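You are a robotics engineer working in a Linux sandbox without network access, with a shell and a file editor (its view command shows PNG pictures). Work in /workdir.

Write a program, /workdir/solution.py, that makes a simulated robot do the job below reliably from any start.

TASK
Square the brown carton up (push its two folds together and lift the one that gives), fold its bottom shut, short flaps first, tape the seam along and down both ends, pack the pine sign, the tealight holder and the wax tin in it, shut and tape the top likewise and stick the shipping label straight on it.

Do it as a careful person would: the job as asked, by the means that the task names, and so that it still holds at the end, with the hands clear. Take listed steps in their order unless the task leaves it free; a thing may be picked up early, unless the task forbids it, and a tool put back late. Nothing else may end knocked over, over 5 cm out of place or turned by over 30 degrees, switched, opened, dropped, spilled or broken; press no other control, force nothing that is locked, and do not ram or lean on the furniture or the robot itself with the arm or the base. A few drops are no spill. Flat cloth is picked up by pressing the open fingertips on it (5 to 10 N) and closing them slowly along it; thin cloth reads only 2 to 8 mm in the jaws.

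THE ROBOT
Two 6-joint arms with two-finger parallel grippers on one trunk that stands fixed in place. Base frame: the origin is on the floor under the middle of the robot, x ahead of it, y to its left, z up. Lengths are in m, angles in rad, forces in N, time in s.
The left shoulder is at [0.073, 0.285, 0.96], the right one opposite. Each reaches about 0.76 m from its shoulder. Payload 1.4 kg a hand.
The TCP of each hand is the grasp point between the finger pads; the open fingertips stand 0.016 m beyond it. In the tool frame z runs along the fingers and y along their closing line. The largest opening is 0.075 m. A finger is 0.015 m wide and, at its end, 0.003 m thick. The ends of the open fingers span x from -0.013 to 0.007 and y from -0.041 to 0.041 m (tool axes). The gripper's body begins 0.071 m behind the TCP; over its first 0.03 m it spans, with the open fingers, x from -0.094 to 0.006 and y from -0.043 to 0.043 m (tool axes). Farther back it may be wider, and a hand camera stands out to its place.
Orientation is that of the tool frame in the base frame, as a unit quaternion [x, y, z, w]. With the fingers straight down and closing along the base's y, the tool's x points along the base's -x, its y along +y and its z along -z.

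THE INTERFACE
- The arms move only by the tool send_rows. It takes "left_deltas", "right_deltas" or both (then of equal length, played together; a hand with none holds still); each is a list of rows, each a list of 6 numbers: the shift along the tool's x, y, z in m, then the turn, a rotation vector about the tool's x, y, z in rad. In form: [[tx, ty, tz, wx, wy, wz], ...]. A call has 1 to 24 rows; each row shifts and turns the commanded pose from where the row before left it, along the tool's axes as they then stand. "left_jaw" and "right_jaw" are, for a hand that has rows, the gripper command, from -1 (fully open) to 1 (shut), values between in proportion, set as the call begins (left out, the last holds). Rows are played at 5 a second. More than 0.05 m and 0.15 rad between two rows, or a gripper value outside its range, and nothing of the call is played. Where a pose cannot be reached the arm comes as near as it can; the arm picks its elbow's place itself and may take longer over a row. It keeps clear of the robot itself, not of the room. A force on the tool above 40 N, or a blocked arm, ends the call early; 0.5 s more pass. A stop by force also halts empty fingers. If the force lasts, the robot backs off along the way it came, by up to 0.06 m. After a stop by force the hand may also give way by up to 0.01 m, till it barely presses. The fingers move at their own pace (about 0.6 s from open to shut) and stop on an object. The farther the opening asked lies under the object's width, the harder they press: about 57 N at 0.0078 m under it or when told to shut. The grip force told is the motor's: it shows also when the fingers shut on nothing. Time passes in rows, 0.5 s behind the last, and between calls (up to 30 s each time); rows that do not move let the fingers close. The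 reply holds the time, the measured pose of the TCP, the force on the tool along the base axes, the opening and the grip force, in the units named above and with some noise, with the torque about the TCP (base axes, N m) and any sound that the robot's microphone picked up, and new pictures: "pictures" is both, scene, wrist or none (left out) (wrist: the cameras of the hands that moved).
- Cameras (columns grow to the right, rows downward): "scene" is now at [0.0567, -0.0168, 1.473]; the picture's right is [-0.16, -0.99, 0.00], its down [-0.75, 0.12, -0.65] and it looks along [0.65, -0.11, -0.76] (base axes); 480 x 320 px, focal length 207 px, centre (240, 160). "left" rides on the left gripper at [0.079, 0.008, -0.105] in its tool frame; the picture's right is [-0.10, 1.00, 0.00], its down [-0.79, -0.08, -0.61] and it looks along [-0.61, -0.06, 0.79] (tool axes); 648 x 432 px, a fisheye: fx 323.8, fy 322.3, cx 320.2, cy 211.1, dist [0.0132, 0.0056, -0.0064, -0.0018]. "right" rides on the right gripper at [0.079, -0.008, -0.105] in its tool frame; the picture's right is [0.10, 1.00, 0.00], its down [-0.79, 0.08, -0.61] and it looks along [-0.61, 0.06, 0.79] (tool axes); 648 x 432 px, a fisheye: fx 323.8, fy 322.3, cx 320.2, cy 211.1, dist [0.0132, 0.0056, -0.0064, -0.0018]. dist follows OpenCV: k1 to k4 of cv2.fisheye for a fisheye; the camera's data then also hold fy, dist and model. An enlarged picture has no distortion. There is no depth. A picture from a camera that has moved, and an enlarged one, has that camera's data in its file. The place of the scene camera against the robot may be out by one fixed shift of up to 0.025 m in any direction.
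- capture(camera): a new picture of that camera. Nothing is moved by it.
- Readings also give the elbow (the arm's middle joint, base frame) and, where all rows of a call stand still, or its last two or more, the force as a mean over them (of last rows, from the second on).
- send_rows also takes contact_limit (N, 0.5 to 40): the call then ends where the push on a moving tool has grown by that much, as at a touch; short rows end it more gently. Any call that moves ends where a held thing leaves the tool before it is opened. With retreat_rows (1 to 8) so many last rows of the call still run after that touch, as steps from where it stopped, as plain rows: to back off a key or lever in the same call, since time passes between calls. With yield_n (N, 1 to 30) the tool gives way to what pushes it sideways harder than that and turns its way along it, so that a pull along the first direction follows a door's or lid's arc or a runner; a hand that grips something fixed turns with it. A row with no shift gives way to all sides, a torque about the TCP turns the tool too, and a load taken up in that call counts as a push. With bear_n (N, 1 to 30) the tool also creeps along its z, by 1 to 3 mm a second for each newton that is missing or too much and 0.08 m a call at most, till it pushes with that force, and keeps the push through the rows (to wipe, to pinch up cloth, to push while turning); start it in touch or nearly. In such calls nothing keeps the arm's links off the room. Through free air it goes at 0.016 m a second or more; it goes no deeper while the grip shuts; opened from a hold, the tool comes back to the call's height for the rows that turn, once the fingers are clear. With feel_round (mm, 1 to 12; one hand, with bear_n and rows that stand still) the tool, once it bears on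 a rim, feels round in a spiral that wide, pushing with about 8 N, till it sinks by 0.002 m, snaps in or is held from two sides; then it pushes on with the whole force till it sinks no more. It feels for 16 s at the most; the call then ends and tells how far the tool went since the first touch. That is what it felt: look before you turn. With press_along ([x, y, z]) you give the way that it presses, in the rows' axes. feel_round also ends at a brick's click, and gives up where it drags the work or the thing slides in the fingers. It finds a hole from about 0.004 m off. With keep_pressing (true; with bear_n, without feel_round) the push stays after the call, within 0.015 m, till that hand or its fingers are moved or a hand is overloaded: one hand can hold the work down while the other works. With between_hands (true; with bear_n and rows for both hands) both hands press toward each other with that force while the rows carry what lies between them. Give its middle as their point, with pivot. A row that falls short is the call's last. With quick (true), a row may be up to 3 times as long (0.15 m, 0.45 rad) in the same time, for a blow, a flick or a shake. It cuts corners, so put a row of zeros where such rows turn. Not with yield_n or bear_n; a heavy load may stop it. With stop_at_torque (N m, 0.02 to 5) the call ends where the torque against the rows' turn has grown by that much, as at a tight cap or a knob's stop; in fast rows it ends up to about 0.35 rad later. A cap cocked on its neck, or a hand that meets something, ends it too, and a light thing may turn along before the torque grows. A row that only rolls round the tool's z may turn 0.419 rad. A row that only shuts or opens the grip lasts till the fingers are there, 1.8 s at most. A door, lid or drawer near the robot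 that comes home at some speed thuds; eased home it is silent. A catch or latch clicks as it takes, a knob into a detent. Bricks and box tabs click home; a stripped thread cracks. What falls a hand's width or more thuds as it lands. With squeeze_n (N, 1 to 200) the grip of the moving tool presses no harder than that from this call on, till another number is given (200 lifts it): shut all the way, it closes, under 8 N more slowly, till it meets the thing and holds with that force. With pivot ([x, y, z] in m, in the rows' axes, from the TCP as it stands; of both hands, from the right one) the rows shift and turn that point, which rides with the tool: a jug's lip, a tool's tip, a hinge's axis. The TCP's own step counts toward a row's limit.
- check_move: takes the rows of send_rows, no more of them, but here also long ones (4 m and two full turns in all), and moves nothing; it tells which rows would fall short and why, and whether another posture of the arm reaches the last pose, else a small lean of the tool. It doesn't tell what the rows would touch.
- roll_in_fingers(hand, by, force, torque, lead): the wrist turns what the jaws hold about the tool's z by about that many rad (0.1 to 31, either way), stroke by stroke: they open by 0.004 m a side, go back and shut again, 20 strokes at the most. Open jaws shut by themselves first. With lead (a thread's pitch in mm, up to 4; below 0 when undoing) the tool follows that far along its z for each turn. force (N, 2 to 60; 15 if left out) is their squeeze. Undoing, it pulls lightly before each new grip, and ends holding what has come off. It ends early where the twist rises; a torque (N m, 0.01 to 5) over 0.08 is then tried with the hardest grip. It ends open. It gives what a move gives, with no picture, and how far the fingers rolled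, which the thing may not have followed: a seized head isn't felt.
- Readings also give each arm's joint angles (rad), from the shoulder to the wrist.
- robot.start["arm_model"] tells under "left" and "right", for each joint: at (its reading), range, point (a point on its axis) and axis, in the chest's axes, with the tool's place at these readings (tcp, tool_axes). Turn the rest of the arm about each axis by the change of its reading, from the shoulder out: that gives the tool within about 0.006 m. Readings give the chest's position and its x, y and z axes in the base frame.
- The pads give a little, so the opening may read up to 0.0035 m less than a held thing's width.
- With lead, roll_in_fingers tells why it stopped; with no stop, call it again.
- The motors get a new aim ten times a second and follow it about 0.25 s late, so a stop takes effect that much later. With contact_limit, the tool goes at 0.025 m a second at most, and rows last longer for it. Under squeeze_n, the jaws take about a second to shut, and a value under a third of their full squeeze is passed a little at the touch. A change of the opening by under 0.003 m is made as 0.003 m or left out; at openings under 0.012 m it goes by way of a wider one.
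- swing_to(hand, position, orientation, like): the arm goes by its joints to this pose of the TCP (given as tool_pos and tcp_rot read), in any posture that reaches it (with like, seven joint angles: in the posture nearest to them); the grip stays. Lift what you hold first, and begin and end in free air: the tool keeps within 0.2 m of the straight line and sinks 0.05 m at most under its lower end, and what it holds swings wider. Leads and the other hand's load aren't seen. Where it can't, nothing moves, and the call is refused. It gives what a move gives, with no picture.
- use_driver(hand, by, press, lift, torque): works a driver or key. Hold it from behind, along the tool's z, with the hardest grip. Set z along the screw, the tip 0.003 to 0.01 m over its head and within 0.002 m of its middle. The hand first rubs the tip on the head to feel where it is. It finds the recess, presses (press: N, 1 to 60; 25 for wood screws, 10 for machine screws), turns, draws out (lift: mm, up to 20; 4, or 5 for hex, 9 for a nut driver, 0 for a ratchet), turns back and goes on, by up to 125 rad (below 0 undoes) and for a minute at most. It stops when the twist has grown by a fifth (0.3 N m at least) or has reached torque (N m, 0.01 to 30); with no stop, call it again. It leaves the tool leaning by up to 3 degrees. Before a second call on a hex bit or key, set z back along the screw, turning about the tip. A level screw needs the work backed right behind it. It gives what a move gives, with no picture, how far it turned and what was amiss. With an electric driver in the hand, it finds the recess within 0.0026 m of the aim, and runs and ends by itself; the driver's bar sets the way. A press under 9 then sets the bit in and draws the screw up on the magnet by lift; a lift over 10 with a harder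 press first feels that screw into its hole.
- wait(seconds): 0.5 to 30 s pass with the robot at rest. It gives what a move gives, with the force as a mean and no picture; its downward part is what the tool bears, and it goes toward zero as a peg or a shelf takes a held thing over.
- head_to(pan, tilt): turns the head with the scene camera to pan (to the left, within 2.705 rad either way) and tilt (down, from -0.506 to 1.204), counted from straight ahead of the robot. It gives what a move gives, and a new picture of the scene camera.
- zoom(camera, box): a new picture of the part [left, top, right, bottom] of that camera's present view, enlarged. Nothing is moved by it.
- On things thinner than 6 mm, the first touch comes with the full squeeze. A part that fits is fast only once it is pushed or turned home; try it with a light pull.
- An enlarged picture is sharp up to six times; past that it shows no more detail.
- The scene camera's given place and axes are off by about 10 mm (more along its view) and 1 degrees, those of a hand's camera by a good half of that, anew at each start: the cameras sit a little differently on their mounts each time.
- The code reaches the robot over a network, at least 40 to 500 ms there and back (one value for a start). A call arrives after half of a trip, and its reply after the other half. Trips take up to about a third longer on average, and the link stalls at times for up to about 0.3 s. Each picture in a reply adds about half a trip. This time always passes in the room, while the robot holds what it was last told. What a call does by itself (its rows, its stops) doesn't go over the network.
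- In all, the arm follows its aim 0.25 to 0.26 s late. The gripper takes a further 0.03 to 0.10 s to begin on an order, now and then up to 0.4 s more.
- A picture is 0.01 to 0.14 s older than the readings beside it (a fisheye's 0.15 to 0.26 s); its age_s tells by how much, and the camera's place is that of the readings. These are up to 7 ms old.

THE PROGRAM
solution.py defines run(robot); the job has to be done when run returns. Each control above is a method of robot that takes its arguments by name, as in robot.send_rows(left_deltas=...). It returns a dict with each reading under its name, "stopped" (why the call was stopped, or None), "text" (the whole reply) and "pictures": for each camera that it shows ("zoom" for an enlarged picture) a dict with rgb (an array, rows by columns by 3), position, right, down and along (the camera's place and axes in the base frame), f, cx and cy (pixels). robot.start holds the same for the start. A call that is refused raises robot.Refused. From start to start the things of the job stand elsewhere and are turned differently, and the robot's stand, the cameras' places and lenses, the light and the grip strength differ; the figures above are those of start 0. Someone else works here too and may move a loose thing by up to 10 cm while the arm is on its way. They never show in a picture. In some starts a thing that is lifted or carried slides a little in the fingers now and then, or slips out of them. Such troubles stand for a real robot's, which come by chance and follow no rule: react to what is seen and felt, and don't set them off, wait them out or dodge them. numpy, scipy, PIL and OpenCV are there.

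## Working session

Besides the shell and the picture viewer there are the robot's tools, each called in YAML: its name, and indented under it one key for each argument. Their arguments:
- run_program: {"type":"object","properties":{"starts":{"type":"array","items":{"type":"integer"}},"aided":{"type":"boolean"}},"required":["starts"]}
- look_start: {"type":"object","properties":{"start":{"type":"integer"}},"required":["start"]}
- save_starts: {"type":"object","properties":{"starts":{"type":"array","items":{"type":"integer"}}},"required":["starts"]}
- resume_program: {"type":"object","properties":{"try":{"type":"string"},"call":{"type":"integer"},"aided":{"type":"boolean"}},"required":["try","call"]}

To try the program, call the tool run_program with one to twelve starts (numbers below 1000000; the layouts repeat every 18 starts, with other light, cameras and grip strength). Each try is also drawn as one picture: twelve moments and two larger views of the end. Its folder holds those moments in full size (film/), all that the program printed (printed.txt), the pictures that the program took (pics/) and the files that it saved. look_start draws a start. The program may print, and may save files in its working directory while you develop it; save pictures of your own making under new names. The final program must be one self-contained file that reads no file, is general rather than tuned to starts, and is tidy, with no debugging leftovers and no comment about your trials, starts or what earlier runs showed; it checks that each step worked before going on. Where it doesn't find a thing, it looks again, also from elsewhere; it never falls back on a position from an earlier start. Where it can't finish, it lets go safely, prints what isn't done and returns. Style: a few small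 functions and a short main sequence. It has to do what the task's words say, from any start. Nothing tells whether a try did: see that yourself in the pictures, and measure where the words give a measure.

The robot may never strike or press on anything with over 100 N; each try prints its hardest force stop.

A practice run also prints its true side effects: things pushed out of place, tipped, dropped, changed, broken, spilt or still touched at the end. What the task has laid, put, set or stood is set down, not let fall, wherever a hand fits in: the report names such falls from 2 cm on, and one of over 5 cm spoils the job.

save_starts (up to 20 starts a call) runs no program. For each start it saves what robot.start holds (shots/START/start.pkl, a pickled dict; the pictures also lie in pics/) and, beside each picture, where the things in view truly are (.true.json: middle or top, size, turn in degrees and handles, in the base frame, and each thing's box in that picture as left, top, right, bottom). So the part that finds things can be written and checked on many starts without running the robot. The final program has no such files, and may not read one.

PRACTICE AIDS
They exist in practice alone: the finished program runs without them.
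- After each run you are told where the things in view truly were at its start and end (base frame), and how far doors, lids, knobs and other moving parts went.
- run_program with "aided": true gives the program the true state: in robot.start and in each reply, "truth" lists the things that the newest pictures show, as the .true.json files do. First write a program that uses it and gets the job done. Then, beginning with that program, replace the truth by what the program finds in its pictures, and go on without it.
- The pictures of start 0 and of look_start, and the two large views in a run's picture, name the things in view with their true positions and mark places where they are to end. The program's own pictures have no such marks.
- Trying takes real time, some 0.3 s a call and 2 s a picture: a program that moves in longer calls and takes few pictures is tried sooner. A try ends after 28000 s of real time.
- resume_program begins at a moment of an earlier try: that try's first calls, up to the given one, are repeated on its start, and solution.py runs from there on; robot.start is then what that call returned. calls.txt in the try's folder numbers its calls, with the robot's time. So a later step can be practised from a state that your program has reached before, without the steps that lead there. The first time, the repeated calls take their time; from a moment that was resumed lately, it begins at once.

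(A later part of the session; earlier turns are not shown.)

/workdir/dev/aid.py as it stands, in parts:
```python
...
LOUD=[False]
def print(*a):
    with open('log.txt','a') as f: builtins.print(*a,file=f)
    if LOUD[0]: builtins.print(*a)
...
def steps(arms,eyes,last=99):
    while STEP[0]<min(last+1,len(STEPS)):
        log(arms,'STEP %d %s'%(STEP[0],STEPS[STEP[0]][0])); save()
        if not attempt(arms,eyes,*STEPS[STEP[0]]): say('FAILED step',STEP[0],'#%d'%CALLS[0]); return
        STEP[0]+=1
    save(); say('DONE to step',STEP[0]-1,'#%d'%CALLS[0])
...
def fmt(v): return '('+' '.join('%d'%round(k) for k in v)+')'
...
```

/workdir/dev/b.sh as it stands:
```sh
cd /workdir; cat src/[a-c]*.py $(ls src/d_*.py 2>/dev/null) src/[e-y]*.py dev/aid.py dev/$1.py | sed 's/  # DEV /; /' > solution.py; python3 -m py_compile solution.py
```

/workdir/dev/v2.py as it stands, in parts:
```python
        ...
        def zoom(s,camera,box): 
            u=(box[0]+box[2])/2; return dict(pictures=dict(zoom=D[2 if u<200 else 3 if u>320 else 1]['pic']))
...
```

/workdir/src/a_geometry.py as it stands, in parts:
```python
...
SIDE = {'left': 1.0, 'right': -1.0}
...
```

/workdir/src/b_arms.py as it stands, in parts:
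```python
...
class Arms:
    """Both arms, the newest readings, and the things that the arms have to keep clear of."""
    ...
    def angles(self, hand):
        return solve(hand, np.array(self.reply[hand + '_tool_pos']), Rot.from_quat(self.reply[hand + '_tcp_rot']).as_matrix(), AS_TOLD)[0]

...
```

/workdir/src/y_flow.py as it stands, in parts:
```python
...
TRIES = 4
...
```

```bash
cd /workdir && cat src/b_arms.py; cat dev/aid.py dev/m1.py dev/m3.py
```

```text
# ---------------------------------------------------------------- the arms

LOW = np.array([-2.5, -1.536, 0.3, -1.536, -1.536, -2.059])
HIGH = np.array([2.5, 2.059, 3.054, 1.536, 1.536, 2.059])
EASY_LOW = np.where(np.arange(6) == 2, 0.8, LOW)  # a straighter elbow makes the joints' friction read as a large force
DRAG = np.array([0.005, 0.016, 0.019, 0.02, 0.018, 0.013])
STIFFNESS = np.array([80.0, 80, 80, 10, 10, 10])
PLATE = Block(np.array([-0.04, 0, 0.875]), np.eye(3), np.array([0.2, 0.42, 0.022]))
PALM = [(x, y, -0.085, 0.016) for x in (-0.08, -0.044, -0.008) for y in (-0.035, 0, 0.035)]
PALM += [(0.085, 0, -0.112, 0.022), (0.04, 0, -0.12, 0.01), (-0.044, 0, -0.11, 0.03), (-0.044, 0, -0.166, 0.03)]
FINGER = np.array([(-0.044, 0.034, -0.068, 0.014), (-0.032, 0.021, -0.046, 0.014), (-0.018, 0.008, -0.022, 0.011)])
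BODY_BALLS = 11 + len(PALM) + 2 * len(FINGER) + 2


# How far each arm's six joints and its shoulder are from what the robot takes them to be; see Eyes.gauge_arms.
AS_TOLD = np.zeros(9)
FAULTS = dict.fromkeys(SIDE, AS_TOLD)


def shoulder(hand, fault):
    return fault[6:] + [0.06, 0.3 * SIDE[hand], 0.96]


def chain(hand, q, fault=None):
    """The tool's place and axes, and points along the arm, for the motors' angles q."""
    fault = FAULTS[hand] if fault is None else fault
    yaw, lift, elbow, pitch, side, roll = np.moveaxis(q + fault[:6], -1, 0)[..., None]
    out = np.cos(yaw) * AHEAD + np.sin(yaw) * LEFT

    def ray(angle):
        return np.cos(angle) * out + np.sin(angle) * UP

    fore = np.pi / 2 - lift - elbow
    points = [shoulder(hand, fault) + 0.02 * out]
    for length, angle in ((0.264, fore + elbow), (0.06, fore + np.pi / 2), (0.245, fore), (0.074, fore - pitch)):
        points.append(points[-1] + length * ray(angle))
    z = np.cos(side) * ray(fore - pitch) + np.sin(side) * np.cross(UP, out)
    under = ray(fore - pitch - np.pi / 2)
    x = np.cos(roll) * under + np.sin(roll) * np.cross(z, under)
    return points[-1] + 0.044 * x + 0.1662 * z, np.stack([x, np.cross(z, x), z], -1), points


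def solve(hand, tcp, axes, fault=None):
    """The motors' angles for a pose, and by how much the tightest joint keeps within its range."""
    fault = FAULTS[hand] if fault is None else fault
    x, z = axes[..., 0], axes[..., 2]
    w = tcp - 0.1662 * z - 0.044 * x - shoulder(hand, fault)
    out = unit(w * [1, 1, 0])
    side = np.arcsin(np.clip((z * np.cross(UP, out)).sum(-1), -1, 1))
    dip = np.arctan2(-z[..., 2], (z * out).sum(-1))
    r, h = norm(w[..., :2]) - 0.02 - 0.074 * np.cos(dip), w[..., 2] + 0.074 * np.sin(dip)
    a, b, d = 0.264, np.hypot(0.245, 0.06), np.hypot(r, h)
    upper = np.arctan2(h, r) + np.arccos(np.clip((a * a + d * d - b * b) / (2 * a * d), -1, 1))
    fore = np.arctan2(h - a * np.sin(upper), r - a * np.cos(upper)) - np.arctan2(0.06, 0.245)
    under = -np.sin(dip)[..., None] * out - np.cos(dip)[..., None] * UP
    roll = np.arctan2((x * np.cross(z, under)).sum(-1), (x * under).sum(-1))
    q = np.stack([np.arctan2(w[..., 1], w[..., 0]), np.pi / 2 - upper, upper - fore, dip + fore, side, roll], -1) - fault[:6]
    return q, np.minimum(np.minimum(q - LOW, HIGH - q).min(-1), 10 * (a + b - d))


def joints(hand, poses):
    return solve(hand, np.array([p.tcp for p in poses]), np.array([p.axes for p in poses]))


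def jacobian(hand, q, at):
    tcp, axes, _ = chain(hand, q + 1e-4 * np.eye(7, 6))
    points = tcp + axes @ at
    return (points[:6] - points[6]) / 1e-4


def sag(hand, q):
    """How far the joints hang below their motors, by their play and under the arm's weight."""
    tcp, axes, (root, elbow, bend, wrist, knuckle) = chain(hand, q + 1e-4 * np.eye(7, 6))
    energy = (7.4 * (root + elbow) + 4.9 * (bend + wrist) + 3.9 * (wrist + knuckle) + 7.8 * (tcp + axes @ [-0.035, 0, -0.105])) @ UP
    torque = (energy[6] - energy[:6]) / 1e-4
    return 0.06 * torque / STIFFNESS + 0.004 * np.tanh(torque / 0.1)


def balls(hand, q, opening=0.0, held=(), fault=None):
    """Balls (x, y, z, radius) that fill the arm, the hand and what it holds, all but the fingertips."""
    tcp, axes, (root, elbow, bend, wrist, knuckle) = chain(hand, q, fault)
    fingers = [(FINGER + [0, opening / 2, 0, 0]) * [1, k, 1, 1] for k in (-1, 1)]
    tool = np.vstack([PALM, *fingers, np.reshape(held, (-1, 4))])
    links = [(root, elbow, k, 0.042) for k in (0.4, 0.7, 1)] + [(bend, wrist, k / 6, 0.037) for k in range(7)]
    links += [(wrist, knuckle, 0.6, 0.042)]
    middles = np.concatenate([np.stack([a + k * (b - a) for a, b, k, _ in links], -2),
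                              tcp[..., None, :] + tool[:, :3] @ np.swapaxes(axes, -1, -2)], -2)
    radii = np.broadcast_to([link[3] for link in links] + list(tool[:, 3]), middles.shape[:-1])
    return np.concatenate([middles, radii[..., None]], -1)


def apart(a, b):
    a, b = a[..., :, None, :], b[..., None, :, :]
    return (norm(a[..., :3] - b[..., :3]) - a[..., 3] - b[..., 3]).min((-1, -2))


class Arm:
    """One soft arm. It is led ahead of its joints' friction and bent by the force that is wanted."""

    def __init__(self, name, q):
        self.name = name
        self.opening = 0.075
        self.take()
        self.restart(q)

    def pose(self, q):
        return chain(self.name, q + sag(self.name, q))[:2]

    def restart(self, q, sure=False):
        tcp, axes = self.pose(q)
        self.command, self.aim, self.sure = chain(self.name, q, AS_TOLD)[:2], Pose(tcp + axes @ TIP, axes), sure
        self.lead, self.bias = np.zeros(6), ZERO

    def take(self, held=(), weight=0.0, weight_at=ZERO, origin=None):
        """Note the load, as balls in the tool's axes, and the pose in which it was taken."""
        self.held, self.weight, self.weight_at, self.origin = held, weight, weight_at, origin

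    def balls(self, q):
        tips = [(-0.003, k * self.opening / 2, 0.008, 0.01) for k in (-1, 1)]
        return balls(self.name, q, self.opening, [*tips, *self.held])

    def row(self, aim):
        """Step the command toward aim, and give that step as a row."""
        before, q = joints(self.name, [self.aim, aim])[0]
        self.aim, self.lead = aim, np.clip(self.lead + 8 * (q - before), -DRAG, DRAG)
        torque = jacobian(self.name, q, aim.at) @ aim.force + self.weight * jacobian(self.name, q, self.weight_at) @ UP
        q = solve(self.name, aim.tcp + self.bias, aim.axes)[0] - sag(self.name, q) + self.lead + torque / STIFFNESS
        tcp, axes, _ = chain(self.name, np.clip(q, LOW + 0.02, HIGH - 0.02), AS_TOLD)
        p, R = self.command
        shift, spin = R.T @ (tcp - p), Rot.from_matrix(R.T @ axes).as_rotvec()
        k = 1 / max(1, norm(shift) / 0.049, norm(spin) / 0.148)
        self.command = p + k * R @ shift, R @ Rot.from_rotvec(k * spin).as_matrix()
        return [float(k * v) for v in (*shift, *spin)]


def of_hand(value, hand):
    return value.get(hand) if isinstance(value, dict) else value


def between(a, b, k):
    start = a.tcp + a.axes @ b.at
    spin = Rot.from_matrix(a.axes.T @ b.axes).as_rotvec()
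    return Pose(start + k * (b.point - start), a.axes @ Rot.from_rotvec(k * spin).as_matrix(),
                a.force + k * (b.force - a.force), b.at)


def row_count(a, b, step):
    shift = norm(a.tcp + a.axes @ b.at - b.point) / step
    spin = Rot.from_matrix(a.axes.T @ b.axes).magnitude() / min(0.13, 0.06 + 3 * step)
    return int(np.ceil(max(1, shift, spin, norm(b.force - a.force) / 2.5) - 1e-6))


class Arms:
    """Both arms, the newest readings, and the things that the arms have to keep clear of."""

    def __init__(self, robot):
        self.robot, self.reply, self.things, self.heard = robot, robot.start, {}, set()
        self.arm = {hand: Arm(hand, self.angles(hand)) for hand in SIDE}
        self.chance = np.random.default_rng(0)

    def angles(self, hand):
        return solve(hand, np.array(self.reply[hand + '_tool_pos']), Rot.from_quat(self.reply[hand + '_tcp_rot']).as_matrix(), AS_TOLD)[0]

    def reading(self, hand):
        return self.arm[hand].pose(self.angles(hand))

    def aim(self, hand):
        return self.arm[hand].aim

    def where(self, hand, at=None):
        tcp, axes = self.reading(hand)
        return tcp + axes @ (self.aim(hand).at if at is None else at)

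    def lag(self, hand):
        return self.aim(hand).point - self.where(hand)

    def held_up(self, hand):
        return (self.where(hand, ZERO) - self.aim(hand).tcp)[2]

    def span(self):
        return norm(self.where('left') - self.where('right'))

    def gap(self, hand):
        return self.reply[hand + '_finger_gap']

    def body(self, hand):
        return self.arm[hand].balls(self.angles(hand))

    def move(self, step=0.03, rest=0, opening=None, **ways):
        """Lead each named hand through its pose or list of poses; two hands keep in step."""
        ways, aims = {h: [self.aim(h)] + ([w] if isinstance(w, Pose) else list(w)) for h, w in ways.items()}, []
        for i in range(1, min(map(len, ways.values()))):
            count = max(row_count(w[i - 1], w[i], step) for w in ways.values())
            aims += [{hand: between(w[i - 1], w[i], (k + 1) / count) for hand, w in ways.items()} for k in range(count)]
        aims += aims[-1:] * rest
        jaws = {hand: of_hand(opening, hand) for hand in ways if of_hand(opening, hand) is not None}
        for hand, width in jaws.items():
            self.arm[hand].opening = width
        while aims:
            aims = aims[self.play(aims[:24], jaws):]

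    def play(self, aims, jaws):
        """Send one row for each of the aims, and tell how many were played. That open fingers lose touch is no trouble."""
        arms = [self.arm[hand] for hand in aims[0]]
        self.reply = self.robot.send_rows(**{arm.name + '_deltas': [arm.row(aim[arm.name]) for aim in aims] for arm in arms},
                                          **{hand + '_jaw': 1 - width / 0.0375 for hand, width in jaws.items()})
        self.heard.update(re.findall(r'\w+', ' '.join(re.findall(r'^heard.*', self.reply['text'], re.M))))
        short = re.findall(r'(\w+) hand out of reach.*?: row ([\d, ]+).*?short by ([\d.]+)', self.reply['text'])
        if not self.reply['stopped'] and all(len(rows.split()) * float(by) < 0.015 for _, rows, by in short):
            for hand, _, _ in short:
                self.arm[hand].sure = False
            return len(aims)
        lost = re.search(r'row (\d+) \((\w+) hand\): the held thing left', self.reply['stopped'] or '')
        if lost and lost[2] in SIDE and self.arm[lost[2]].opening > 0:
            for arm in arms:
                arm.command, arm.aim = chain(arm.name, self.angles(arm.name), AS_TOLD)[:2], aims[:int(lost[1])][-1][arm.name]
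            return int(lost[1])
        for arm in arms:
            arm.restart(self.angles(arm.name))
        raise Trouble('the arm was stopped: ' + (self.reply['stopped'] or 'out of reach'))

    def grip(self, **openings):
        self.move(rest=4, opening=openings, **{hand: self.aim(hand) for hand in openings})

    def trim(self, hand, *directions):
        """Make up for what the hand lags behind its aim, in all directions or in the given ones."""
        lag, arm = self.lag(hand), self.arm[hand]
        arm.bias = np.clip(arm.bias + 0.8 * (sum(d * (d @ lag) for d in directions) if directions else lag), -0.03, 0.03)

    def reach(self, step=0.012, **poses):
        """Move hands through free air to their poses, and make up for what they fall short."""
        self.move(step=step, rest=1, **poses)
        for _ in range(2):
            if max(norm(self.lag(hand)) for hand in poses) < 0.005:
                return
            for hand in poses:
                self.trim(hand)
            self.move(rest=2, **poses)

    def clearance(self, body, ignore=()):
        middles, radii = body[..., :3], body[..., 3]
        gaps = [thing.gap(middles) for name, thing in self.things.items() if name not in ignore]
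        gaps = np.min([middles[..., 2] - TABLE, PLATE.gap(middles), *gaps], 0) - radii
        return np.minimum(gaps.min(-1), apart(body[..., :2, :], body[..., 11:, :]))

    def room(self, ignore=(), opening=0.0, **ways):
        """How much room (m) the arms have in the tightest of these poses; a joint near its end counts as tight."""
        rooms, bodies = [], []
        for hand, poses in ways.items():
            q, margin = joints(hand, poses)
            width = of_hand(opening, hand)
            bodies.append(balls(hand, q, width, self.arm[hand].held))
            believed = balls(hand, q, width, fault=AS_TOLD)
            rooms += [margin.min() / 6, self.clearance(bodies[-1], ignore).min(), (PLATE.gap(believed[..., :3]) - believed[..., 3]).min()]
        return min(rooms + [apart(*bodies).min() + 0.01] if len(bodies) == 2 else rooms)

    def route(self, hand, goal, other, ignore):
        """Joint angles along a smooth way to goal that keeps clear of the things and of the other arm's way."""
        arm, t = self.arm[hand], np.linspace(0, 1, len(other))[:, None]
        a, b = np.clip(joints(hand, [arm.aim, goal])[0], LOW, HIGH)
        low = np.min([a, b, EASY_LOW], 0)

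        def way(bends):
            return np.clip(a + t * (b - a) + 3 * t * (1 - t) * ((1 - t) * bends[:, :1] + t * bends[:, 1:]), low, HIGH)

        def shortfall(bends):
            body = arm.balls(way(bends))
            gaps = np.minimum(self.clearance(body, ignore), apart(body[..., 5::2, :], other[..., 5::2, :]) - 0.015)
            need = np.minimum(gaps[0, 0] + 0.12 * t.T, gaps[0, -1] + 0.12 * (1 - t.T))
            return np.maximum(np.minimum(need, 0.03) - gaps, 0).max(1)

        raised = np.array([joints(hand, [pose.back(0.02).moved(by * UP) for pose in (arm.aim, goal)])[0] for by in (0.05, 0.12)])
        tries = np.concatenate([np.zeros((1, 2, 6)), raised - [(2 * a + b) / 3, (a + 2 * b) / 3]])
        for spread in (0.35, 0.35, 0.25, 0.25, 0.15, 0.15, 0.1, 0.1):
            best = tries[None, np.argmin(100 * shortfall(tries) + 0.2 * norm(tries).sum(1))]
            if shortfall(best)[0] < 0.002:
                break
            tries = np.concatenate([best, best + spread * self.chance.normal(size=(100, 2, 6))])
        return way(best)[0]

    def travel(self, opening=None, ignore=(), **goals):
        """Bring hands through free air to their goals, and settle them there."""
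        for hand in goals:
            self.arm[hand].opening = max(self.arm[hand].opening, of_hand(opening, hand) or 0)
            if not self.arm[hand].sure:
                self.resume(hand)
        bodies, ways = {hand: np.repeat(self.body(hand)[None], 17, 0) for hand in SIDE}, {}
        for hand, goal in goals.items():
            ways[hand] = self.route(hand, goal, bodies[OTHER[hand]], ignore)
            bodies[hand] = self.arm[hand].balls(ways[hand])
            self.arm[hand].bias = ZERO
        stride = max(np.abs(np.diff(q, axis=0)).max() for q in ways.values())
        every = max(k for k in (1, 2, 4) if k == 1 or k * stride < 0.12)
        for hand, q in ways.items():
< truncated lines 295-343 >
...ces), key=lambda c: score(*c))


# ======== development only: truth-backed eyes, logging ========
import pickle, os
np.set_printoptions(precision=3, suppress=True, linewidth=160)
def carton_fit(th):
    def model(x):
        K=Rot.from_rotvec(x[3:6]).as_matrix(); H,L,W=K.T; a=x[6]; d=-np.cos(a)*L+np.sin(a)*W; n=np.sin(a)*L+np.cos(a)*W; o=x[:3]
        side={'front':(o-0.075*d-0.00175*W,L,0.051),'back':(o+0.075*d+0.00175*W,-L,0.051),'left':(o+0.105*L+0.00175*n,d,0.047),'right':(o-0.105*L-0.00175*n,-d,0.047)}
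        r=[]
        for k,(p,ax,h) in side.items():
            t=th.get('brown carton %s wall'%k)
            if t: r+=[*(p-t['centre']),*(0.1*(H+t['axis'])),0.1*(a-np.radians(180-t['now'] if k=='back' else t['now']))]
            for e,sg in (('bottom',1),('top',-1)):
                t=th.get('brown carton %s %s flap'%(k,e))
                if t: r+=[*(p-sg*h*H-t['pivot']),*(0.1*(sg*ax-t['axis']))]
        return r+[1e-5*(a-np.pi/2)]*7
    top=None
    for b in (0,1.57,-1.57,3.0):
        s=least_squares(model,[0.4,0,0.82,0,b,0,1.4])
        if top is None or s.cost<top.cost: top=s
        if top.cost<2e-5: break
    x=top.x
    return x[:3],Rot.from_rotvec(x[3:6]).as_matrix(),np.degrees(x[6])
def true_carton(th,old):
    o,K,a=carton_fit(th); yaw=yaw_of(K[:,1])-90; H=yawed(yaw).T@K[:,0]
    pitch=np.degrees(np.arctan2(-H[2],H[0])); turns=int(round(pitch/90))%4
    foot=on_table(o+(0.075*cos(a)*K[:,1] if turns==0 else 0))
    names={1:('front bottom','back bottom','left bottom','right bottom'),3:('back top','front top','left top','right top')}.get(turns)
    flaps=tuple(th.get('brown carton %s flap'%n,{'now':old.flaps[i]})['now'] for i,n in enumerate(names)) if names else (0,0,0,0)
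    box=Carton(foot,yaw,turns,a,flaps)
    return box,(wrap(pitch,90),np.degrees(np.arcsin(K[2,1])),o[2]-box.middle[2])
def true_gun(t,G0):
    c=np.array(t['centre']); d=np.array(t['handles'][0])-c
    def f(w):
        G=Rot.from_rotvec(w).as_matrix()@G0; n=G[:,0]
        return [*((G@[-0.0935,-0.017,0]-d)/0.0005),(np.degrees(np.arccos(np.clip(G[2,2],-1,1)))-t['tilt'])/0.3,*(0.02*w),wrap(yaw_of(n)-t['yaw'])/0.5]
    G=yawed(t['yaw']) if t['tilt']<3 else Rot.from_rotvec(least_squares(f,np.zeros(3)).x).as_matrix()@G0
    return Gun(c+G@[0.1415,-0.0505,0],G)
def true_block(t):
    lo,hi=t['foot_top_z']; return Block(np.array([*t['centre'][:2],(lo+hi)/2]),yawed(t['yaw']),np.array([*t['size'][:2],hi-lo])/2)
LAST={}
def overlay(v,name,*shapes):
    im=(v.picture['rgb']*(0.65+0.35*v.open)[...,None]).astype(np.uint8)
    for s in shapes:
        for u in v.project(Sketch(s,v.eye,0.005).points): cv2.circle(im,tuple(int(k) for k in np.round(u)),0,(0,255,255),-1)
    cv2.putText(im,'%d %s'%(CALLS[0],name),(4,14),0,0.5,(255,255,0),1); cv2.imwrite('o_%04d.jpg'%CALLS[0],im[...,::-1])
def show_box(b): return '%d (%.3f %.3f) y%.0f a%.0f%s'%(b.turns,*b.foot[:2],b.yaw,b.skew,np.round(b.flaps).astype(int) if b.turns%2 else '')
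class DevEyes(Eyes):
    said=None
    def look(s,*a,**k):
        s.view=v=Eyes.look(s,*a,**k); import sys; pic=dict(v.picture); pic['rgb']=cv2.imencode('.png',pic['rgb'])[1]
        with open('data.pkl','ab') as f:
            pickle.dump(dict(tag=sys._getframe(1).f_code.co_name,call=CALLS[0],pic=pic,truth=LAST.get('truth'),mount=s.mount.copy(),box=s.box and tuple(s.box),hidden=s.hidden(k.get('with_load',True)),
                whole=None if s.whole.picture is getattr(s,'kept',None) else s.whole.picture,pose={h:s.arms.reading(h) for h in SIDE},things={k:tuple(t) for k,t in s.things.items()}),f)
        s.kept=s.whole.picture; return v
    def th(s): return {t['name']:t for t in LAST.get('truth') or []}
    def shows_carton(s,view,box,plainly):
        ok=Eyes.shows_carton(s,view,box,plainly); q=view.quality(solid(box.faces()),'card'); overlay(view,show_box(box)+' q%.2f %.2f %.2f'%q,solid(box.faces())); text='BOX '+show_box(box); th=s.th()
        if sum('wall' in n or 'flap' in n for n in th)>=4:
            t,off=true_carton(th,box); e=1000*(box.foot-t.foot)[:2]
            if t.turns!=box.turns or np.abs(e).max()>6 or abs(t.yaw-box.yaw)>2.5 or abs(t.skew-box.skew)>2.5 or np.abs(np.subtract(t.flaps,box.flaps)).max()>6: text+=' TRUE '+show_box(t)
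            if max(abs(off[0]),abs(off[1]))>2.5: text+=' OFF %.0f %.0f'%off[:2]
        else: text+=' ?'
        if not ok or q[1]<0.13: text+=' Q %.2f %.2f %.2f'%q
        if not ok or s.said is None or s.said.turns!=box.turns or norm(s.said.foot-box.foot)>0.004 or np.abs(carton_numbers(s.said)-carton_numbers(box)).max()>2.5 or 'TRUE' in text: log(s.arms,text)
        s.said=box; return ok
    def gun(s):
        try: g=Eyes.gun(s)
        except Trouble: overlay(s.view,'no gun'); raise
        overlay(s.view,'gun q%.2f %.2f %.2f'%s.view.quality(gun_shape(g),'red'),gun_shape(g)); t=s.th().get('red tape gun')
        if t and norm(g.roller-true_gun(t,g.axes).roller)>0.007: log(s.arms,'gun err %s tilt %s'%(np.round(1000*(g.roller-true_gun(t,g.axes).roller)),t['tilt']))
        return g
    def held_gun(s,guess):
        try: g=Eyes.held_gun(s,guess)
        except Trouble: overlay(s.view,'no held gun',gun_shape(guess)); raise
        overlay(s.view,'held q%.2f %.2f %.2f'%s.view.quality(gun_shape(g),'red'),gun_shape(g)); t=s.th().get('red tape gun')
        log(s.arms,'held gun off %s %s true %s'%(np.round(1000*(g.roller-guess.roller)),np.degrees(Rot.from_matrix(g.axes@guess.axes.T).as_rotvec()).round(),np.round(1000*(true_gun(t,g.axes).roller-guess.roller)) if t else '?'))
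        return g
import builtins
LOUD=[False]
def print(*a):
    with open('log.txt','a') as f: builtins.print(*a,file=f)
    if LOUD[0]: builtins.print(*a)
def say(*a):
    print(*a)
    if not LOUD[0]: builtins.print(*a)
def troubled(arms,eyes,title,trouble):
    import traceback; tb=traceback.extract_tb(trouble.__traceback__)
    say('#%d T %s: %s'%(CALLS[0],'>'.join(f.name for f in tb[1:] if f.name not in ('g','expect','move','traced_move','call')),str(trouble)[:110])); save()
    if eyes.whole is not None: overlay(eyes.look(eyes.box.middle+0.04*UP,0.27),'trouble')
def steps(arms,eyes,last=99):
    while STEP[0]<min(last+1,len(STEPS)):
        log(arms,'STEP %d %s'%(STEP[0],STEPS[STEP[0]][0])); save()
        if not attempt(arms,eyes,*STEPS[STEP[0]]): say('FAILED step',STEP[0],'#%d'%CALLS[0]); return
        STEP[0]+=1
    save(); say('DONE to step',STEP[0]-1,'#%d'%CALLS[0])
def log(arms,text): print('%4.0f #%d %s'%(arms.reply['time'],CALLS[0],text))
CALLS=[0]
class Counted:
    def __init__(s,r): s._r=r; s.start=r.start; s.Refused=r.Refused
    def __getattr__(s,n):
        def call(**k):
            CALLS[0]+=1; r=getattr(s._r,n)(**k); LAST['truth']=r.get('truth')
            extra=[l for l in r.get('text','').split('\n') if l and not l.startswith(('time','left','right','chest','head','stops so far','stopped in','picture','zoom','truth'))]
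            extra+=[l.replace('out of reach, approached as far as the arm can:','') for l in r.get('text','').split('\n') if 'out of reach' in l]
            if extra and n=='send_rows': print('     #%d'%CALLS[0],' | '.join(extra)[:150])
            return r
        return call
def traced(name):
    f=globals()[name]
    def g(arms,*a,**k):
        log(arms,'> '+name); save(); return f(arms,*a,**k)
    g.__name__=name; globals()[name]=g
for n in 'lay_out push_folds press_over shift stand_up lay_down ease_short_flaps fold_short_flaps shut_long_flaps crease_long_flap tow pick_gun tack run_strip pick_good draw_near stow_good peel_label lay_label rub_label let_go'.split(): traced(n)
CROP=np.s_[80:293,160:480]; ONLY=None; TRACE=set(); SHOW='wrist'; FORCES=False; SPLIT=0; LOCAL=False
def fmt(v): return '('+' '.join('%d'%round(k) for k in v)+')'
_move=Arms.move
def move(s,*a,**k):
    import sys; fr=sys._getframe(1); name=fr.f_code.co_name
    n=min([len(k[h]) if isinstance(k[h],list) else 1 for h in SIDE if h in k])
    if name in TRACE and SPLIT and n>SPLIT:
        for i in range(0,n,SPLIT): traced_move(s,name,*a,**{**k,'rest':k.get('rest',0) if i+SPLIT>=n else 0,**{h:k[h][i:i+SPLIT] for h in SIDE if h in k}})
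    else: traced_move(s,name,*a,**k)
def traced_move(s,name,*a,**k):
    _move(s,*a,**k)
    if name in TRACE:
        hands=[h for h in SIDE if h in k]; text=' '.join('%s%s%s'%(h[0].upper(),fmt(1000*s.lag(h)),'F'+fmt(s.reply[h+'_force']) if FORCES else '') for h in hands); th={}
        for h in ([h for h in hands if ONLY in (None,h)] if SHOW=='wrist' else [SHOW] if SHOW in ('zoom','left','right') else []):
            if h=='zoom': v=EYE[0].look(np.mean([s.aim(h).point for h in hands],0),0.16); im=v.picture['rgb'].copy()
            else: r=s.robot.capture(camera=h); im=cv2.resize(r['pictures'][h]['rgb'][CROP],(480,320),interpolation=cv2.INTER_CUBIC); im=(255*(im/255)**0.7).astype(np.uint8)
            th.update({t['name']:t for t in LAST['truth'] or []})
            cv2.putText(im,'%d %s %s'%(CALLS[0],name,h),(4,14),0,0.5,(255,255,0),1); cv2.imwrite('o_%04d.jpg'%CALLS[0],im[...,::-1])
        if sum('wall' in n or 'flap' in n for n in th)>=2:
            t,off=true_carton(th,EYE[0].box); text+=' T '+show_box(t)+(' OFF %.0f %.0f %.3f'%off if max(abs(off[0]),abs(off[1]),500*abs(off[2]))>2.5 else '')
            if LOCAL:
                o,K,_=carton_fit(th); text+=' in '+' '.join(fmt(1000*K.T@(s.where(h)-o))+fmt(100*K.T@s.reading(h)[1][:,2]) for h in hands)
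            elif t.turns==0: text+=''.join(' %s%.0f'%(''.join(w[0] for w in n.split()[2:4]),v['now']) for n,v in th.items() if 'flap' in n and abs(v['now'])>1)
        if 'red tape gun' in th and len(s.arm['left'].held):
            b=EYE[0].box; g0=MORE.get('hold',WORK_HOLD).gun(*s.reading('left')); g=true_gun(th['red tape gun'],g0.axes)
            text+=' G%s rot%s apart %.0f'%(fmt(1000*(g.roller-b.top)@b.axes),fmt(np.degrees(Rot.from_matrix(g.axes@g0.axes.T).as_rotvec())@b.axes),1000*apart(s.body('left'),s.body('right')))
        log(s,' .%s %s'%(name[:5],text))
Arms.move=move; EYE=[]
_play=Arms.play
def play(s,aims,jaws):
    import sys; n=_play(s,aims,jaws)
    for h in aims[0]:
        p,R=s.arm[h].command; tcp,A,_=chain(h,s.angles(h),AS_TOLD)
        if norm(p-tcp)>0.032 or norm(s.reply[h+'_force'])>15+norm(s.aim(h).force):
            with open('defl.txt','a') as f: builtins.print(CALLS[0],sys._getframe(4).f_code.co_name,h,'%.0f %.2f %.1f %.1f'%(1000*norm(p-tcp),Rot.from_matrix(R.T@A).magnitude(),norm(s.aim(h).force),norm(s.reply[h+'_force'])),(solve(h,p,R,AS_TOLD)[0]-s.angles(h)).round(2),file=f)
    return n
Arms.play=play
_route=Arms.route
def route(s,hand,goal,other,ignore):
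    q=_route(s,hand,goal,other,ignore); b=s.arm[hand].balls(q); g=np.minimum(s.clearance(b,ignore),apart(b,other))
    if g.min()<min(0.012,g[0]-0.004,g[-1]-0.004): print('     #%d ROUTE'%CALLS[0],hand,np.round(1000*g[::2]).astype(int))
    return q
Arms.route=route
_row=Arm.row
def row(s,aim):
    q,m=joints(s.name,[aim])
    if m[0]<-0.03 and CALLS[0]!=getattr(s,'warned',None): s.warned=CALLS[0]; print('     #%d REACH'%CALLS[0],s.name,aim.point,q[0].round(1),m.round(2))
    return _row(s,aim)
Arm.row=row

STEP=[0]
def save(name=None):
    e=EYE[0]; a=e.arms
    if e.whole is None: return
    st=dict(e={k:(tuple(v) if isinstance(v,tuple) else v) for k,v in e.__dict__.items() if k in('mount','box','site','table_edge','lying_gun','label_side')},whole=e.whole.picture,
        things={k:tuple(t) for k,t in a.things.items()},arm={h:{k:(tuple(v) if k in ('aim','origin') and v is not None else v) for k,v in a.arm[h].__dict__.items()} for h in SIDE},calls=CALLS[0],time=a.reply['time'],at=np.r_[a.reading('left')[0],a.reading('right')[0]],
        more={k:tuple(v) for k,v in e.gun_places.items()},step=STEP[0],faults=dict(FAULTS),q=np.r_[a.angles('left'),a.angles('right')])
    pickle.dump(st,open('s_%d.pkl'%CALLS[0],'wb'))
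    if name: log(a,'saved '+name)
MORE={}
def restore(run):
    import glob; p=np.r_[EYE[0].arms.angles('left'),EYE[0].arms.angles('right')]
    st=min((pickle.load(open(f,'rb')) for f in glob.glob('/workdir/runs/%s/s_*.pkl'%(run if '_' in run else run+'_*'))),key=lambda st:0.01*abs(st.get('time',0)-EYE[0].arms.reply['time'])+0.3*norm(st['q']-p)); FAULTS.update(st['faults']); e=EYE[0]; a=e.arms; e.__dict__.update(st['e']); e.box=Carton(*e.box); e.lying_gun=Gun(*e.lying_gun); e.whole=View(st['whole'],e.mount)
    a.things.update({k:Block(*t) for k,t in st['things'].items()}); CALLS[0]=st['calls']; e.gun_places={k:Gun(*v) for k,v in st['more'].items()}; STEP[0]=st.get('step',0)
    if abs(st['time']-a.reply['time'])>0.6: print('RESTORE MISMATCH',st['time'],a.reply['time'])
    for h in SIDE: a.arm[h].__dict__.update(st['arm'][h]); a.arm[h].aim=Pose(*a.arm[h].aim); a.arm[h].origin=a.arm[h].origin and Pose(*a.arm[h].origin)
def run(robot):
    import traceback
    robot=Counted(robot); arms=Arms(robot)
    EYE.append(EYES(robot,arms))
    try: main(arms,EYE[0])
    except Trouble as e: say('#%d TROUBLE %s'%(CALLS[0],e))
    except Exception: say(traceback.format_exc()[-700:])
    robot.head_to(pan=2.5,tilt=-0.4)
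EYES=DevEyes

def peek(arms,hand,eye,target,name='peek'):
    """wrist camera at eye looking at target"""
    c=np.array([0.079,0,-0.105]); v=unit(np.array([-0.61,0,0.79])); C=frame(v,np.array([0.79,0,0.61])); best_=None
    for spin in range(0,360,20):
        R=frame(target-eye,UP+0.01*AHEAD)@yawed(spin)@C.T; p=Pose(eye,R,ZERO,c); r=arms.room(opening=0,**{hand:[p]})
        if best_ is None or r>best_[0]: best_=r,p
    if best_[0]<0: print('peek no room',best_[0]); return
    arms.travel(opening=0,**{hand:best_[1]}); im=arms.robot.capture(camera=hand)['pictures'][hand]['rgb']; im=cv2.resize(im[56:376,84:564],(480,320)); im=(255*(im/255)**0.7).astype(np.uint8)
    cv2.putText(im,'%d %s %s'%(CALLS[0],name,hand),(4,14),0,0.5,(255,255,0),1); cv2.imwrite('o_%04d.jpg'%CALLS[0],im[...,::-1])
def ends(arms,eyes):
    b=eyes.box
    for h in SIDE: peek(arms,h,b.top+SIDE[h]*0.27*b.along+0.12*UP-0.05*b.across,b.top+SIDE[h]*0.105*b.along-0.03*UP)
    arms.park()
TRACE=set(); SHOW='zoom'; TRIES=2
def main(arms,eyes):
    steps(arms,eyes)
LOUD=[1]
def main(arms,eyes):
    restore('204_start122')
    place=eyes.gun_places['stand']; hold=pick_gun(arms,eyes,CARRY_HOLDS[3]); pose=hold.pose(place)
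    def show(t):
        q=arms.angles('left'); print(t,q.round(2),(solve('left',*arms.arm['left'].command,AS_TOLD)[0]-q).round(3),fmt(arms.reply['left_force']),arms.reply['left_ft_torque'],fmt(1000*arms.lag('left')),[np.round(p,3) for p in chain('left',q)[2][3:]])
    for h in (0.09,0.045,0.035):
        arms.travel(left=pose.moved(h*UP)); show(h)
    for i,(pan,tilt) in enumerate(((1.1,1.0),(0.7,1.1))):
        r=arms.robot.head_to(pan=pan,tilt=tilt); r=arms.robot.zoom(camera='scene',box=[120,60,420,260]); cv2.imwrite('o_%04d.jpg'%(900+i),r['pictures']['zoom']['rgb'][...,::-1])
    r=arms.robot.capture(camera='left'); cv2.imwrite('o_0902.jpg',cv2.resize(r['pictures']['left']['rgb'][...,::-1],(480,320)))
```

```bash
cd /workdir && sed -n 255,330p src/b_arms.py; python3 - <<'P'
import cv2,glob,numpy as np
d='runs/212_start1000/'
fs=sorted(glob.glob(d+'pics/*zoom.png')); print([f.split('/')[-1][:3] for f in fs])
print(sorted(glob.glob(d+'film/*')))
P
```

```text
        return min(rooms + [apart(*bodies).min() + 0.01] if len(bodies) == 2 else rooms)

    def route(self, hand, goal, other, ignore):
        """Joint angles along a smooth way to goal that keeps clear of the things and of the other arm's way."""
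        arm, t = self.arm[hand], np.linspace(0, 1, len(other))[:, None]
        a, b = np.clip(joints(hand, [arm.aim, goal])[0], LOW, HIGH)
        low = np.min([a, b, EASY_LOW], 0)

        def way(bends):
            return np.clip(a + t * (b - a) + 3 * t * (1 - t) * ((1 - t) * bends[:, :1] + t * bends[:, 1:]), low, HIGH)

        def shortfall(bends):
            body = arm.balls(way(bends))
            gaps = np.minimum(self.clearance(body, ignore), apart(body[..., 5::2, :], other[..., 5::2, :]) - 0.015)
            need = np.minimum(gaps[0, 0] + 0.12 * t.T, gaps[0, -1] + 0.12 * (1 - t.T))
            return np.maximum(np.minimum(need, 0.03) - gaps, 0).max(1)

        raised = np.array([joints(hand, [pose.back(0.02).moved(by * UP) for pose in (arm.aim, goal)])[0] for by in (0.05, 0.12)])
        tries = np.concatenate([np.zeros((1, 2, 6)), raised - [(2 * a + b) / 3, (a + 2 * b) / 3]])
        for spread in (0.35, 0.35, 0.25, 0.25, 0.15, 0.15, 0.1, 0.1):
            best = tries[None, np.argmin(100 * shortfall(tries) + 0.2 * norm(tries).sum(1))]
            if shortfall(best)[0] < 0.002:
                break
            tries = np.concatenate([best, best + spread * self.chance.normal(size=(100, 2, 6))])
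        return way(best)[0]

    def travel(self, opening=None, ignore=(), **goals):
        """Bring hands through free air to their goals, and settle them there."""
        for hand in goals:
            self.arm[hand].opening = max(self.arm[hand].opening, of_hand(opening, hand) or 0)
            if not self.arm[hand].sure:
                self.resume(hand)
        bodies, ways = {hand: np.repeat(self.body(hand)[None], 17, 0) for hand in SIDE}, {}
        for hand, goal in goals.items():
            ways[hand] = self.route(hand, goal, bodies[OTHER[hand]], ignore)
            bodies[hand] = self.arm[hand].balls(ways[hand])
            self.arm[hand].bias = ZERO
        stride = max(np.abs(np.diff(q, axis=0)).max() for q in ways.values())
        every = max(k for k in (1, 2, 4) if k == 1 or k * stride < 0.12)
        for hand, q in ways.items():
            tcp, axes, _ = chain(hand, q[every:-1:every])
            ways[hand] = [Pose(p, R, ZERO, ZERO) for p, R in zip(tcp, axes)] + [goals[hand]]
        self.move(step=0.045, rest=1, opening=opening, **ways)
        for hand in goals:
            self.trim(hand)

    def resume(self, hand):
        """Tell the arm its pose anew, as the command is not known after a stop."""
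        q = np.clip(self.angles(hand), LOW + 0.02, HIGH - 0.02)
        tcp, axes, _ = chain(hand, q, AS_TOLD)
        with contextlib.suppress(self.robot.Refused):
            self.reply = self.robot.swing_to(hand=hand, position=tcp.tolist(), orientation=Rot.from_matrix(axes).as_quat().tolist())
            self.arm[hand].restart(q, sure=True)

    def withdraw(self, *hands, by=0.04):
        """Ease off, and draw the fingers back and up out of the work."""
        aims = {hand: self.aim(hand).pushing(ZERO) for hand in hands}
        self.move(step=0.015, **{hand: [aim, aim.back(by).moved(0.4 * by * UP)] for hand, aim in aims.items()})

    def set_down(self, hand, pose, opening, above=0.045):
        """Lower the load at a pose till it is borne, and let it go."""
        self.travel(**{hand: pose.moved(above * UP)})
        for height in (0.022, 0.011, 0.002, -0.007):
            self.move(step=0.006, rest=1, **{hand: pose.moved(height * UP)})  # DEV log(self, 'down %.0f held up %.0f F%s' % (1000 * height, 1000 * self.held_up(hand), fmt(self.reply[hand + '_force'])))
            if self.held_up(hand) > 0.006:
                break
        pose = pose.moved((height + self.held_up(hand) - 0.002) * UP)
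        self.arm[hand].take()
        self.move(**{hand: pose})
        self.grip(**{hand: opening})
        self.move(step=0.02, **{hand: pose.back(0.08)})

    def park(self, *hands, aside=0.5):
        """Take hands up and aside, out of the head's view."""
        self.travel(**{h: Pose(np.array([0.22, aside * SIDE[h], 0.975]), down(np.interp(aside, [0.1, 0.5], [-45, 50]) * SIDE[h])) for h in hands or SIDE})

['007', '008', '009', '010', '012', '013', '014', '015', '016', '123', '124', '125', '126', '127', '128', '129', '130', '131', '133', '148', '149', '150', '153', '165', '166', '167', '168', '169', '170', '172', '184', '185', '186', '187', '188', '189', '191', '203', '204', '205', '206', '207', '208', '210', '221', '222', '224', '239']
['runs/212_start1000/film/00_0s.png', 'runs/212_start1000/film/01_11s.png', 'runs/212_start1000/film/02_29s.png', 'runs/212_start1000/film/03_51s.png', 'runs/212_start1000/film/04_74s.png', 'runs/212_start1000/film/05_98s.png', 'runs/212_start1000/film/06_133s.png', 'runs/212_start1000/film/07_163s.png', 'runs/212_start1000/film/08_204s.png', 'runs/212_start1000/film/09_250s.png', 'runs/212_start1000/film/10_290s.png', 'runs/212_start1000/film/11_342s.png']
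```

View /workdir/runs/212_start1000/film.png

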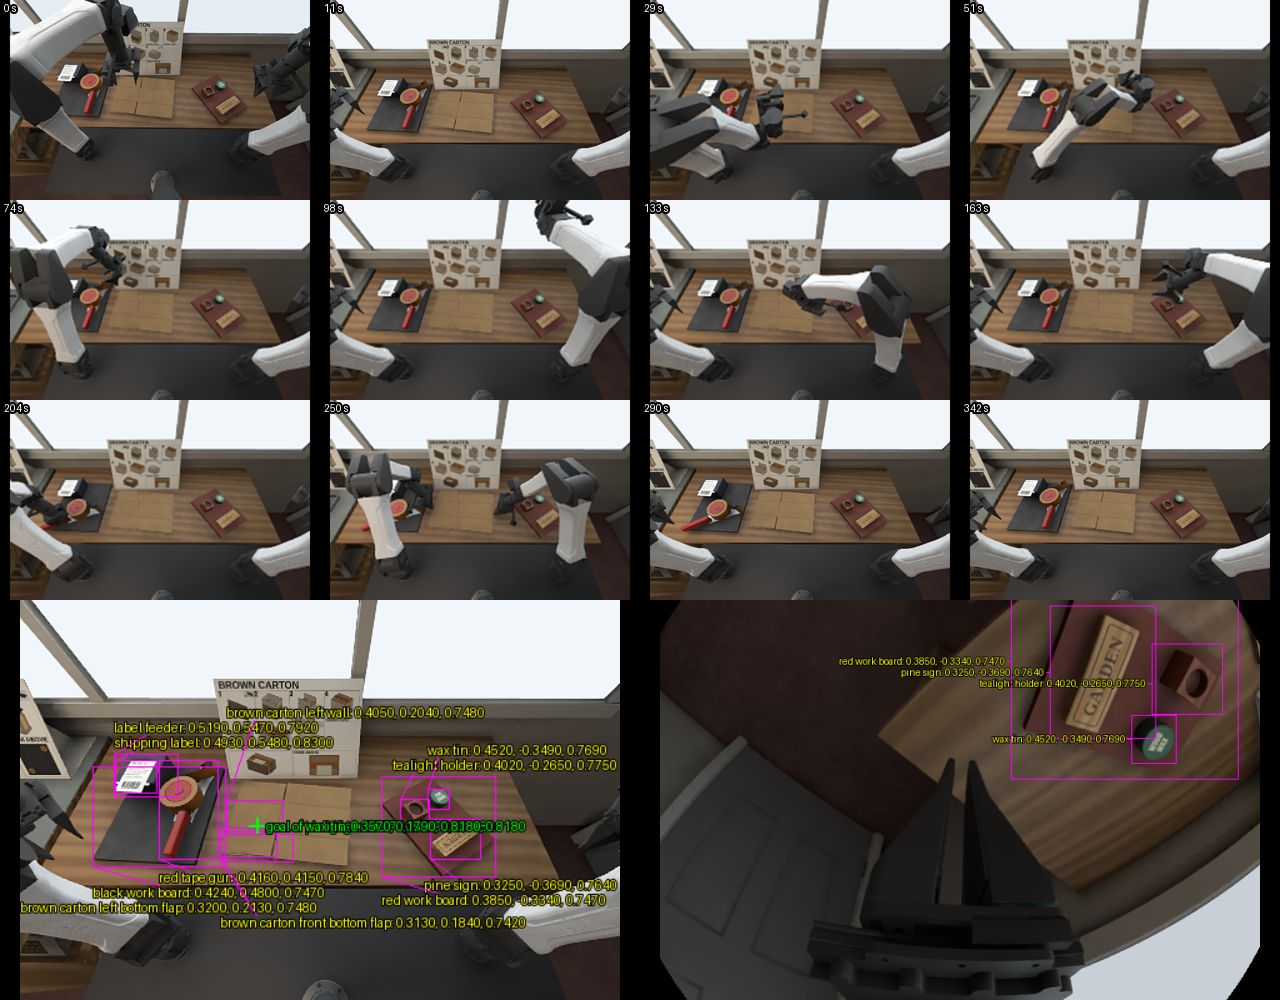

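```bash
cd /workdir && cat > dev/m2.py <<'P'
TRACE={'push'}; SHOW='none'; FORCES=True; TRIES=1; LOUD=[0]
_pl=Arms.play
def play2(s,aims,jaws):
    try: return _pl(s,aims,jaws)
    except Trouble:
        print('STOP',[(h,s.angles(h).round(2),fmt(s.reply[h+'_force']),s.reply[h+'_ft_torque']) for h in SIDE]); raise
Arms.play=play2
def main(arms,eyes):
    steps(arms,eyes,2)
P
sh dev/b.sh m2
```

```text
(no output)
```

run_program:
  starts: [1000]
  aided: true

```text
start 1000: the program ran to its end; ended at 223 s after 129 calls; force stops 1, the hardest at 40 N; side effects: none; picture: runs/213_start1000/film.png
truly, at the start (base frame, m): pine sign middle [0.325, -0.369, 0.764], turned 123.0 degrees; brown carton inside top [0.357, 0.189, 0.818], turned -96.0 degrees; tealight holder middle [0.402, -0.265, 0.775], turned 117.0 degrees; wax tin middle [0.452, -0.349, 0.769], turned 121.0 degrees; shipping label middle [0.493, 0.548, 0.83], turned -93.0 degrees; red work board middle [0.385, -0.334, 0.747], turned 121.0 degrees; brown carton front bottom flap middle [0.313, 0.194, 0.742], turned to 0.0 degrees (shut 90.0, open 0.0); brown carton left bottom flap middle [0.32, 0.223, 0.748], turned to 0.0 degrees (shut 90.0, open 0.0); brown carton back bottom flap middle [0.297, 0.045, 0.751], turned to 0.0 degrees (shut 90.0, open 0.0); brown carton left wall middle [0.405, 0.214, 0.748], turned to 2.0 degrees (shut 90.0, open 0.0); brown carton back wall middle [0.386, 0.035, 0.751], turned to 178.0 degrees (shut 90.0, open 0.0); brown carton right bottom flap middle [0.298, 0.014, 0.744], turned to -0.0 degrees (shut 90.0, open 0.0); brown carton right wall middle [0.383, 0.005, 0.744], turned to 2.0 degrees (shut 90.0, open 0.0); brown carton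 left top flap middle [0.489, 0.205, 0.748], turned to 0.0 degrees (shut 90.0, open 0.0); brown carton front top flap middle [0.49, 0.175, 0.742], turned to 0.0 degrees (shut 90.0, open 0.0); brown carton back top flap middle [0.474, 0.026, 0.751], turned to 0.0 degrees (shut 90.0, open 0.0)
truly, at the end (base frame, m): brown carton middle [0.402, 0.184, 0.742], turned -96.0 degrees; pine sign middle [0.325, -0.369, 0.764], turned 123.0 degrees; brown carton inside top [0.357, 0.189, 0.818], turned -96.0 degrees; tealight holder middle [0.402, -0.265, 0.775], turned 117.0 degrees; wax tin middle [0.452, -0.349, 0.769], turned 121.0 degrees; shipping label middle [0.493, 0.548, 0.83], turned -93.0 degrees; brown carton left wall middle [0.405, 0.214, 0.748], turned to 2.0 degrees (shut 90.0, open 0.0); brown carton right wall middle [0.382, 0.005, 0.744], turned to 2.0 degrees (shut 90.0, open 0.0); brown carton left bottom flap middle [0.32, 0.223, 0.748], turned to 0.0 degrees (shut 90.0, open 0.0); brown carton right bottom flap middle [0.298, 0.014, 0.744], turned to -0.0 degrees (shut 90.0, open 0.0); brown carton back wall middle [0.386, 0.035, 0.751], turned to 178.0 degrees (shut 90.0, open 0.0); brown carton left top flap middle [0.489, 0.205, 0.748], turned to 0.0 degrees (shut 90.0, open 0.0); brown carton right top flap middle [0.467, -0.004, 0.744], turned to -0.0 degrees (shut 90.0, open 0.0); brown carton front bottom flap middle [0.313, 0.194, 0.742], turned to 0.0 degrees (shut 90.0, open 0.0); brown carton back bottom flap middle [0.297, 0.044, 0.751], turned to 0.0 degrees (shut 90.0, open 0.0); brown carton front top flap middle [0.49, 0.175, 0.742], turned to 0.0 degrees (shut 90.0, open 0.0)
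truly, parts that move: brown carton front bottom flap turns from 90 (shut) to 0 (open) degrees: 0 at the start, 0 to 0 on the way, 0 at the end; brown carton left bottom flap turns from 90 (shut) to 0 (open) degrees: 0 at the start, 0 to 0 on the way, 0 at the end; brown carton back bottom flap turns from 90 (shut) to 0 (open) degrees: 0 at the start, 0 to 0 on the way, 0 at the end; brown carton left wall turns from 90 (shut) to 0 (open) degrees: 2 at the start, 2 to 2 on the way, 2 at the end; brown carton back wall turns from 90 (shut) to 0 (open) degrees: 178 at the start, 178 to 178 on the way, 178 at the end; brown carton right bottom flap turns from 90 (shut) to 0 (open) degrees: -0 at the start, -0 to -0 on the way, -0 at the end; brown carton right wall turns from 90 (shut) to 0 (open) degrees: 2 at the start, 2 to 2 on the way, 2 at the end; brown carton left top flap turns from 90 (shut) to 0 (open) degrees: 0 at the start, 0 to 0 on the way, 0 at the end
#127 T square_up>push_folds>push>play2>play>play: the arm was stopped: stopped in row 8 (right hand): the force on the tool passed its limit at 40 N (the readin
FAILED step 2 #128
```

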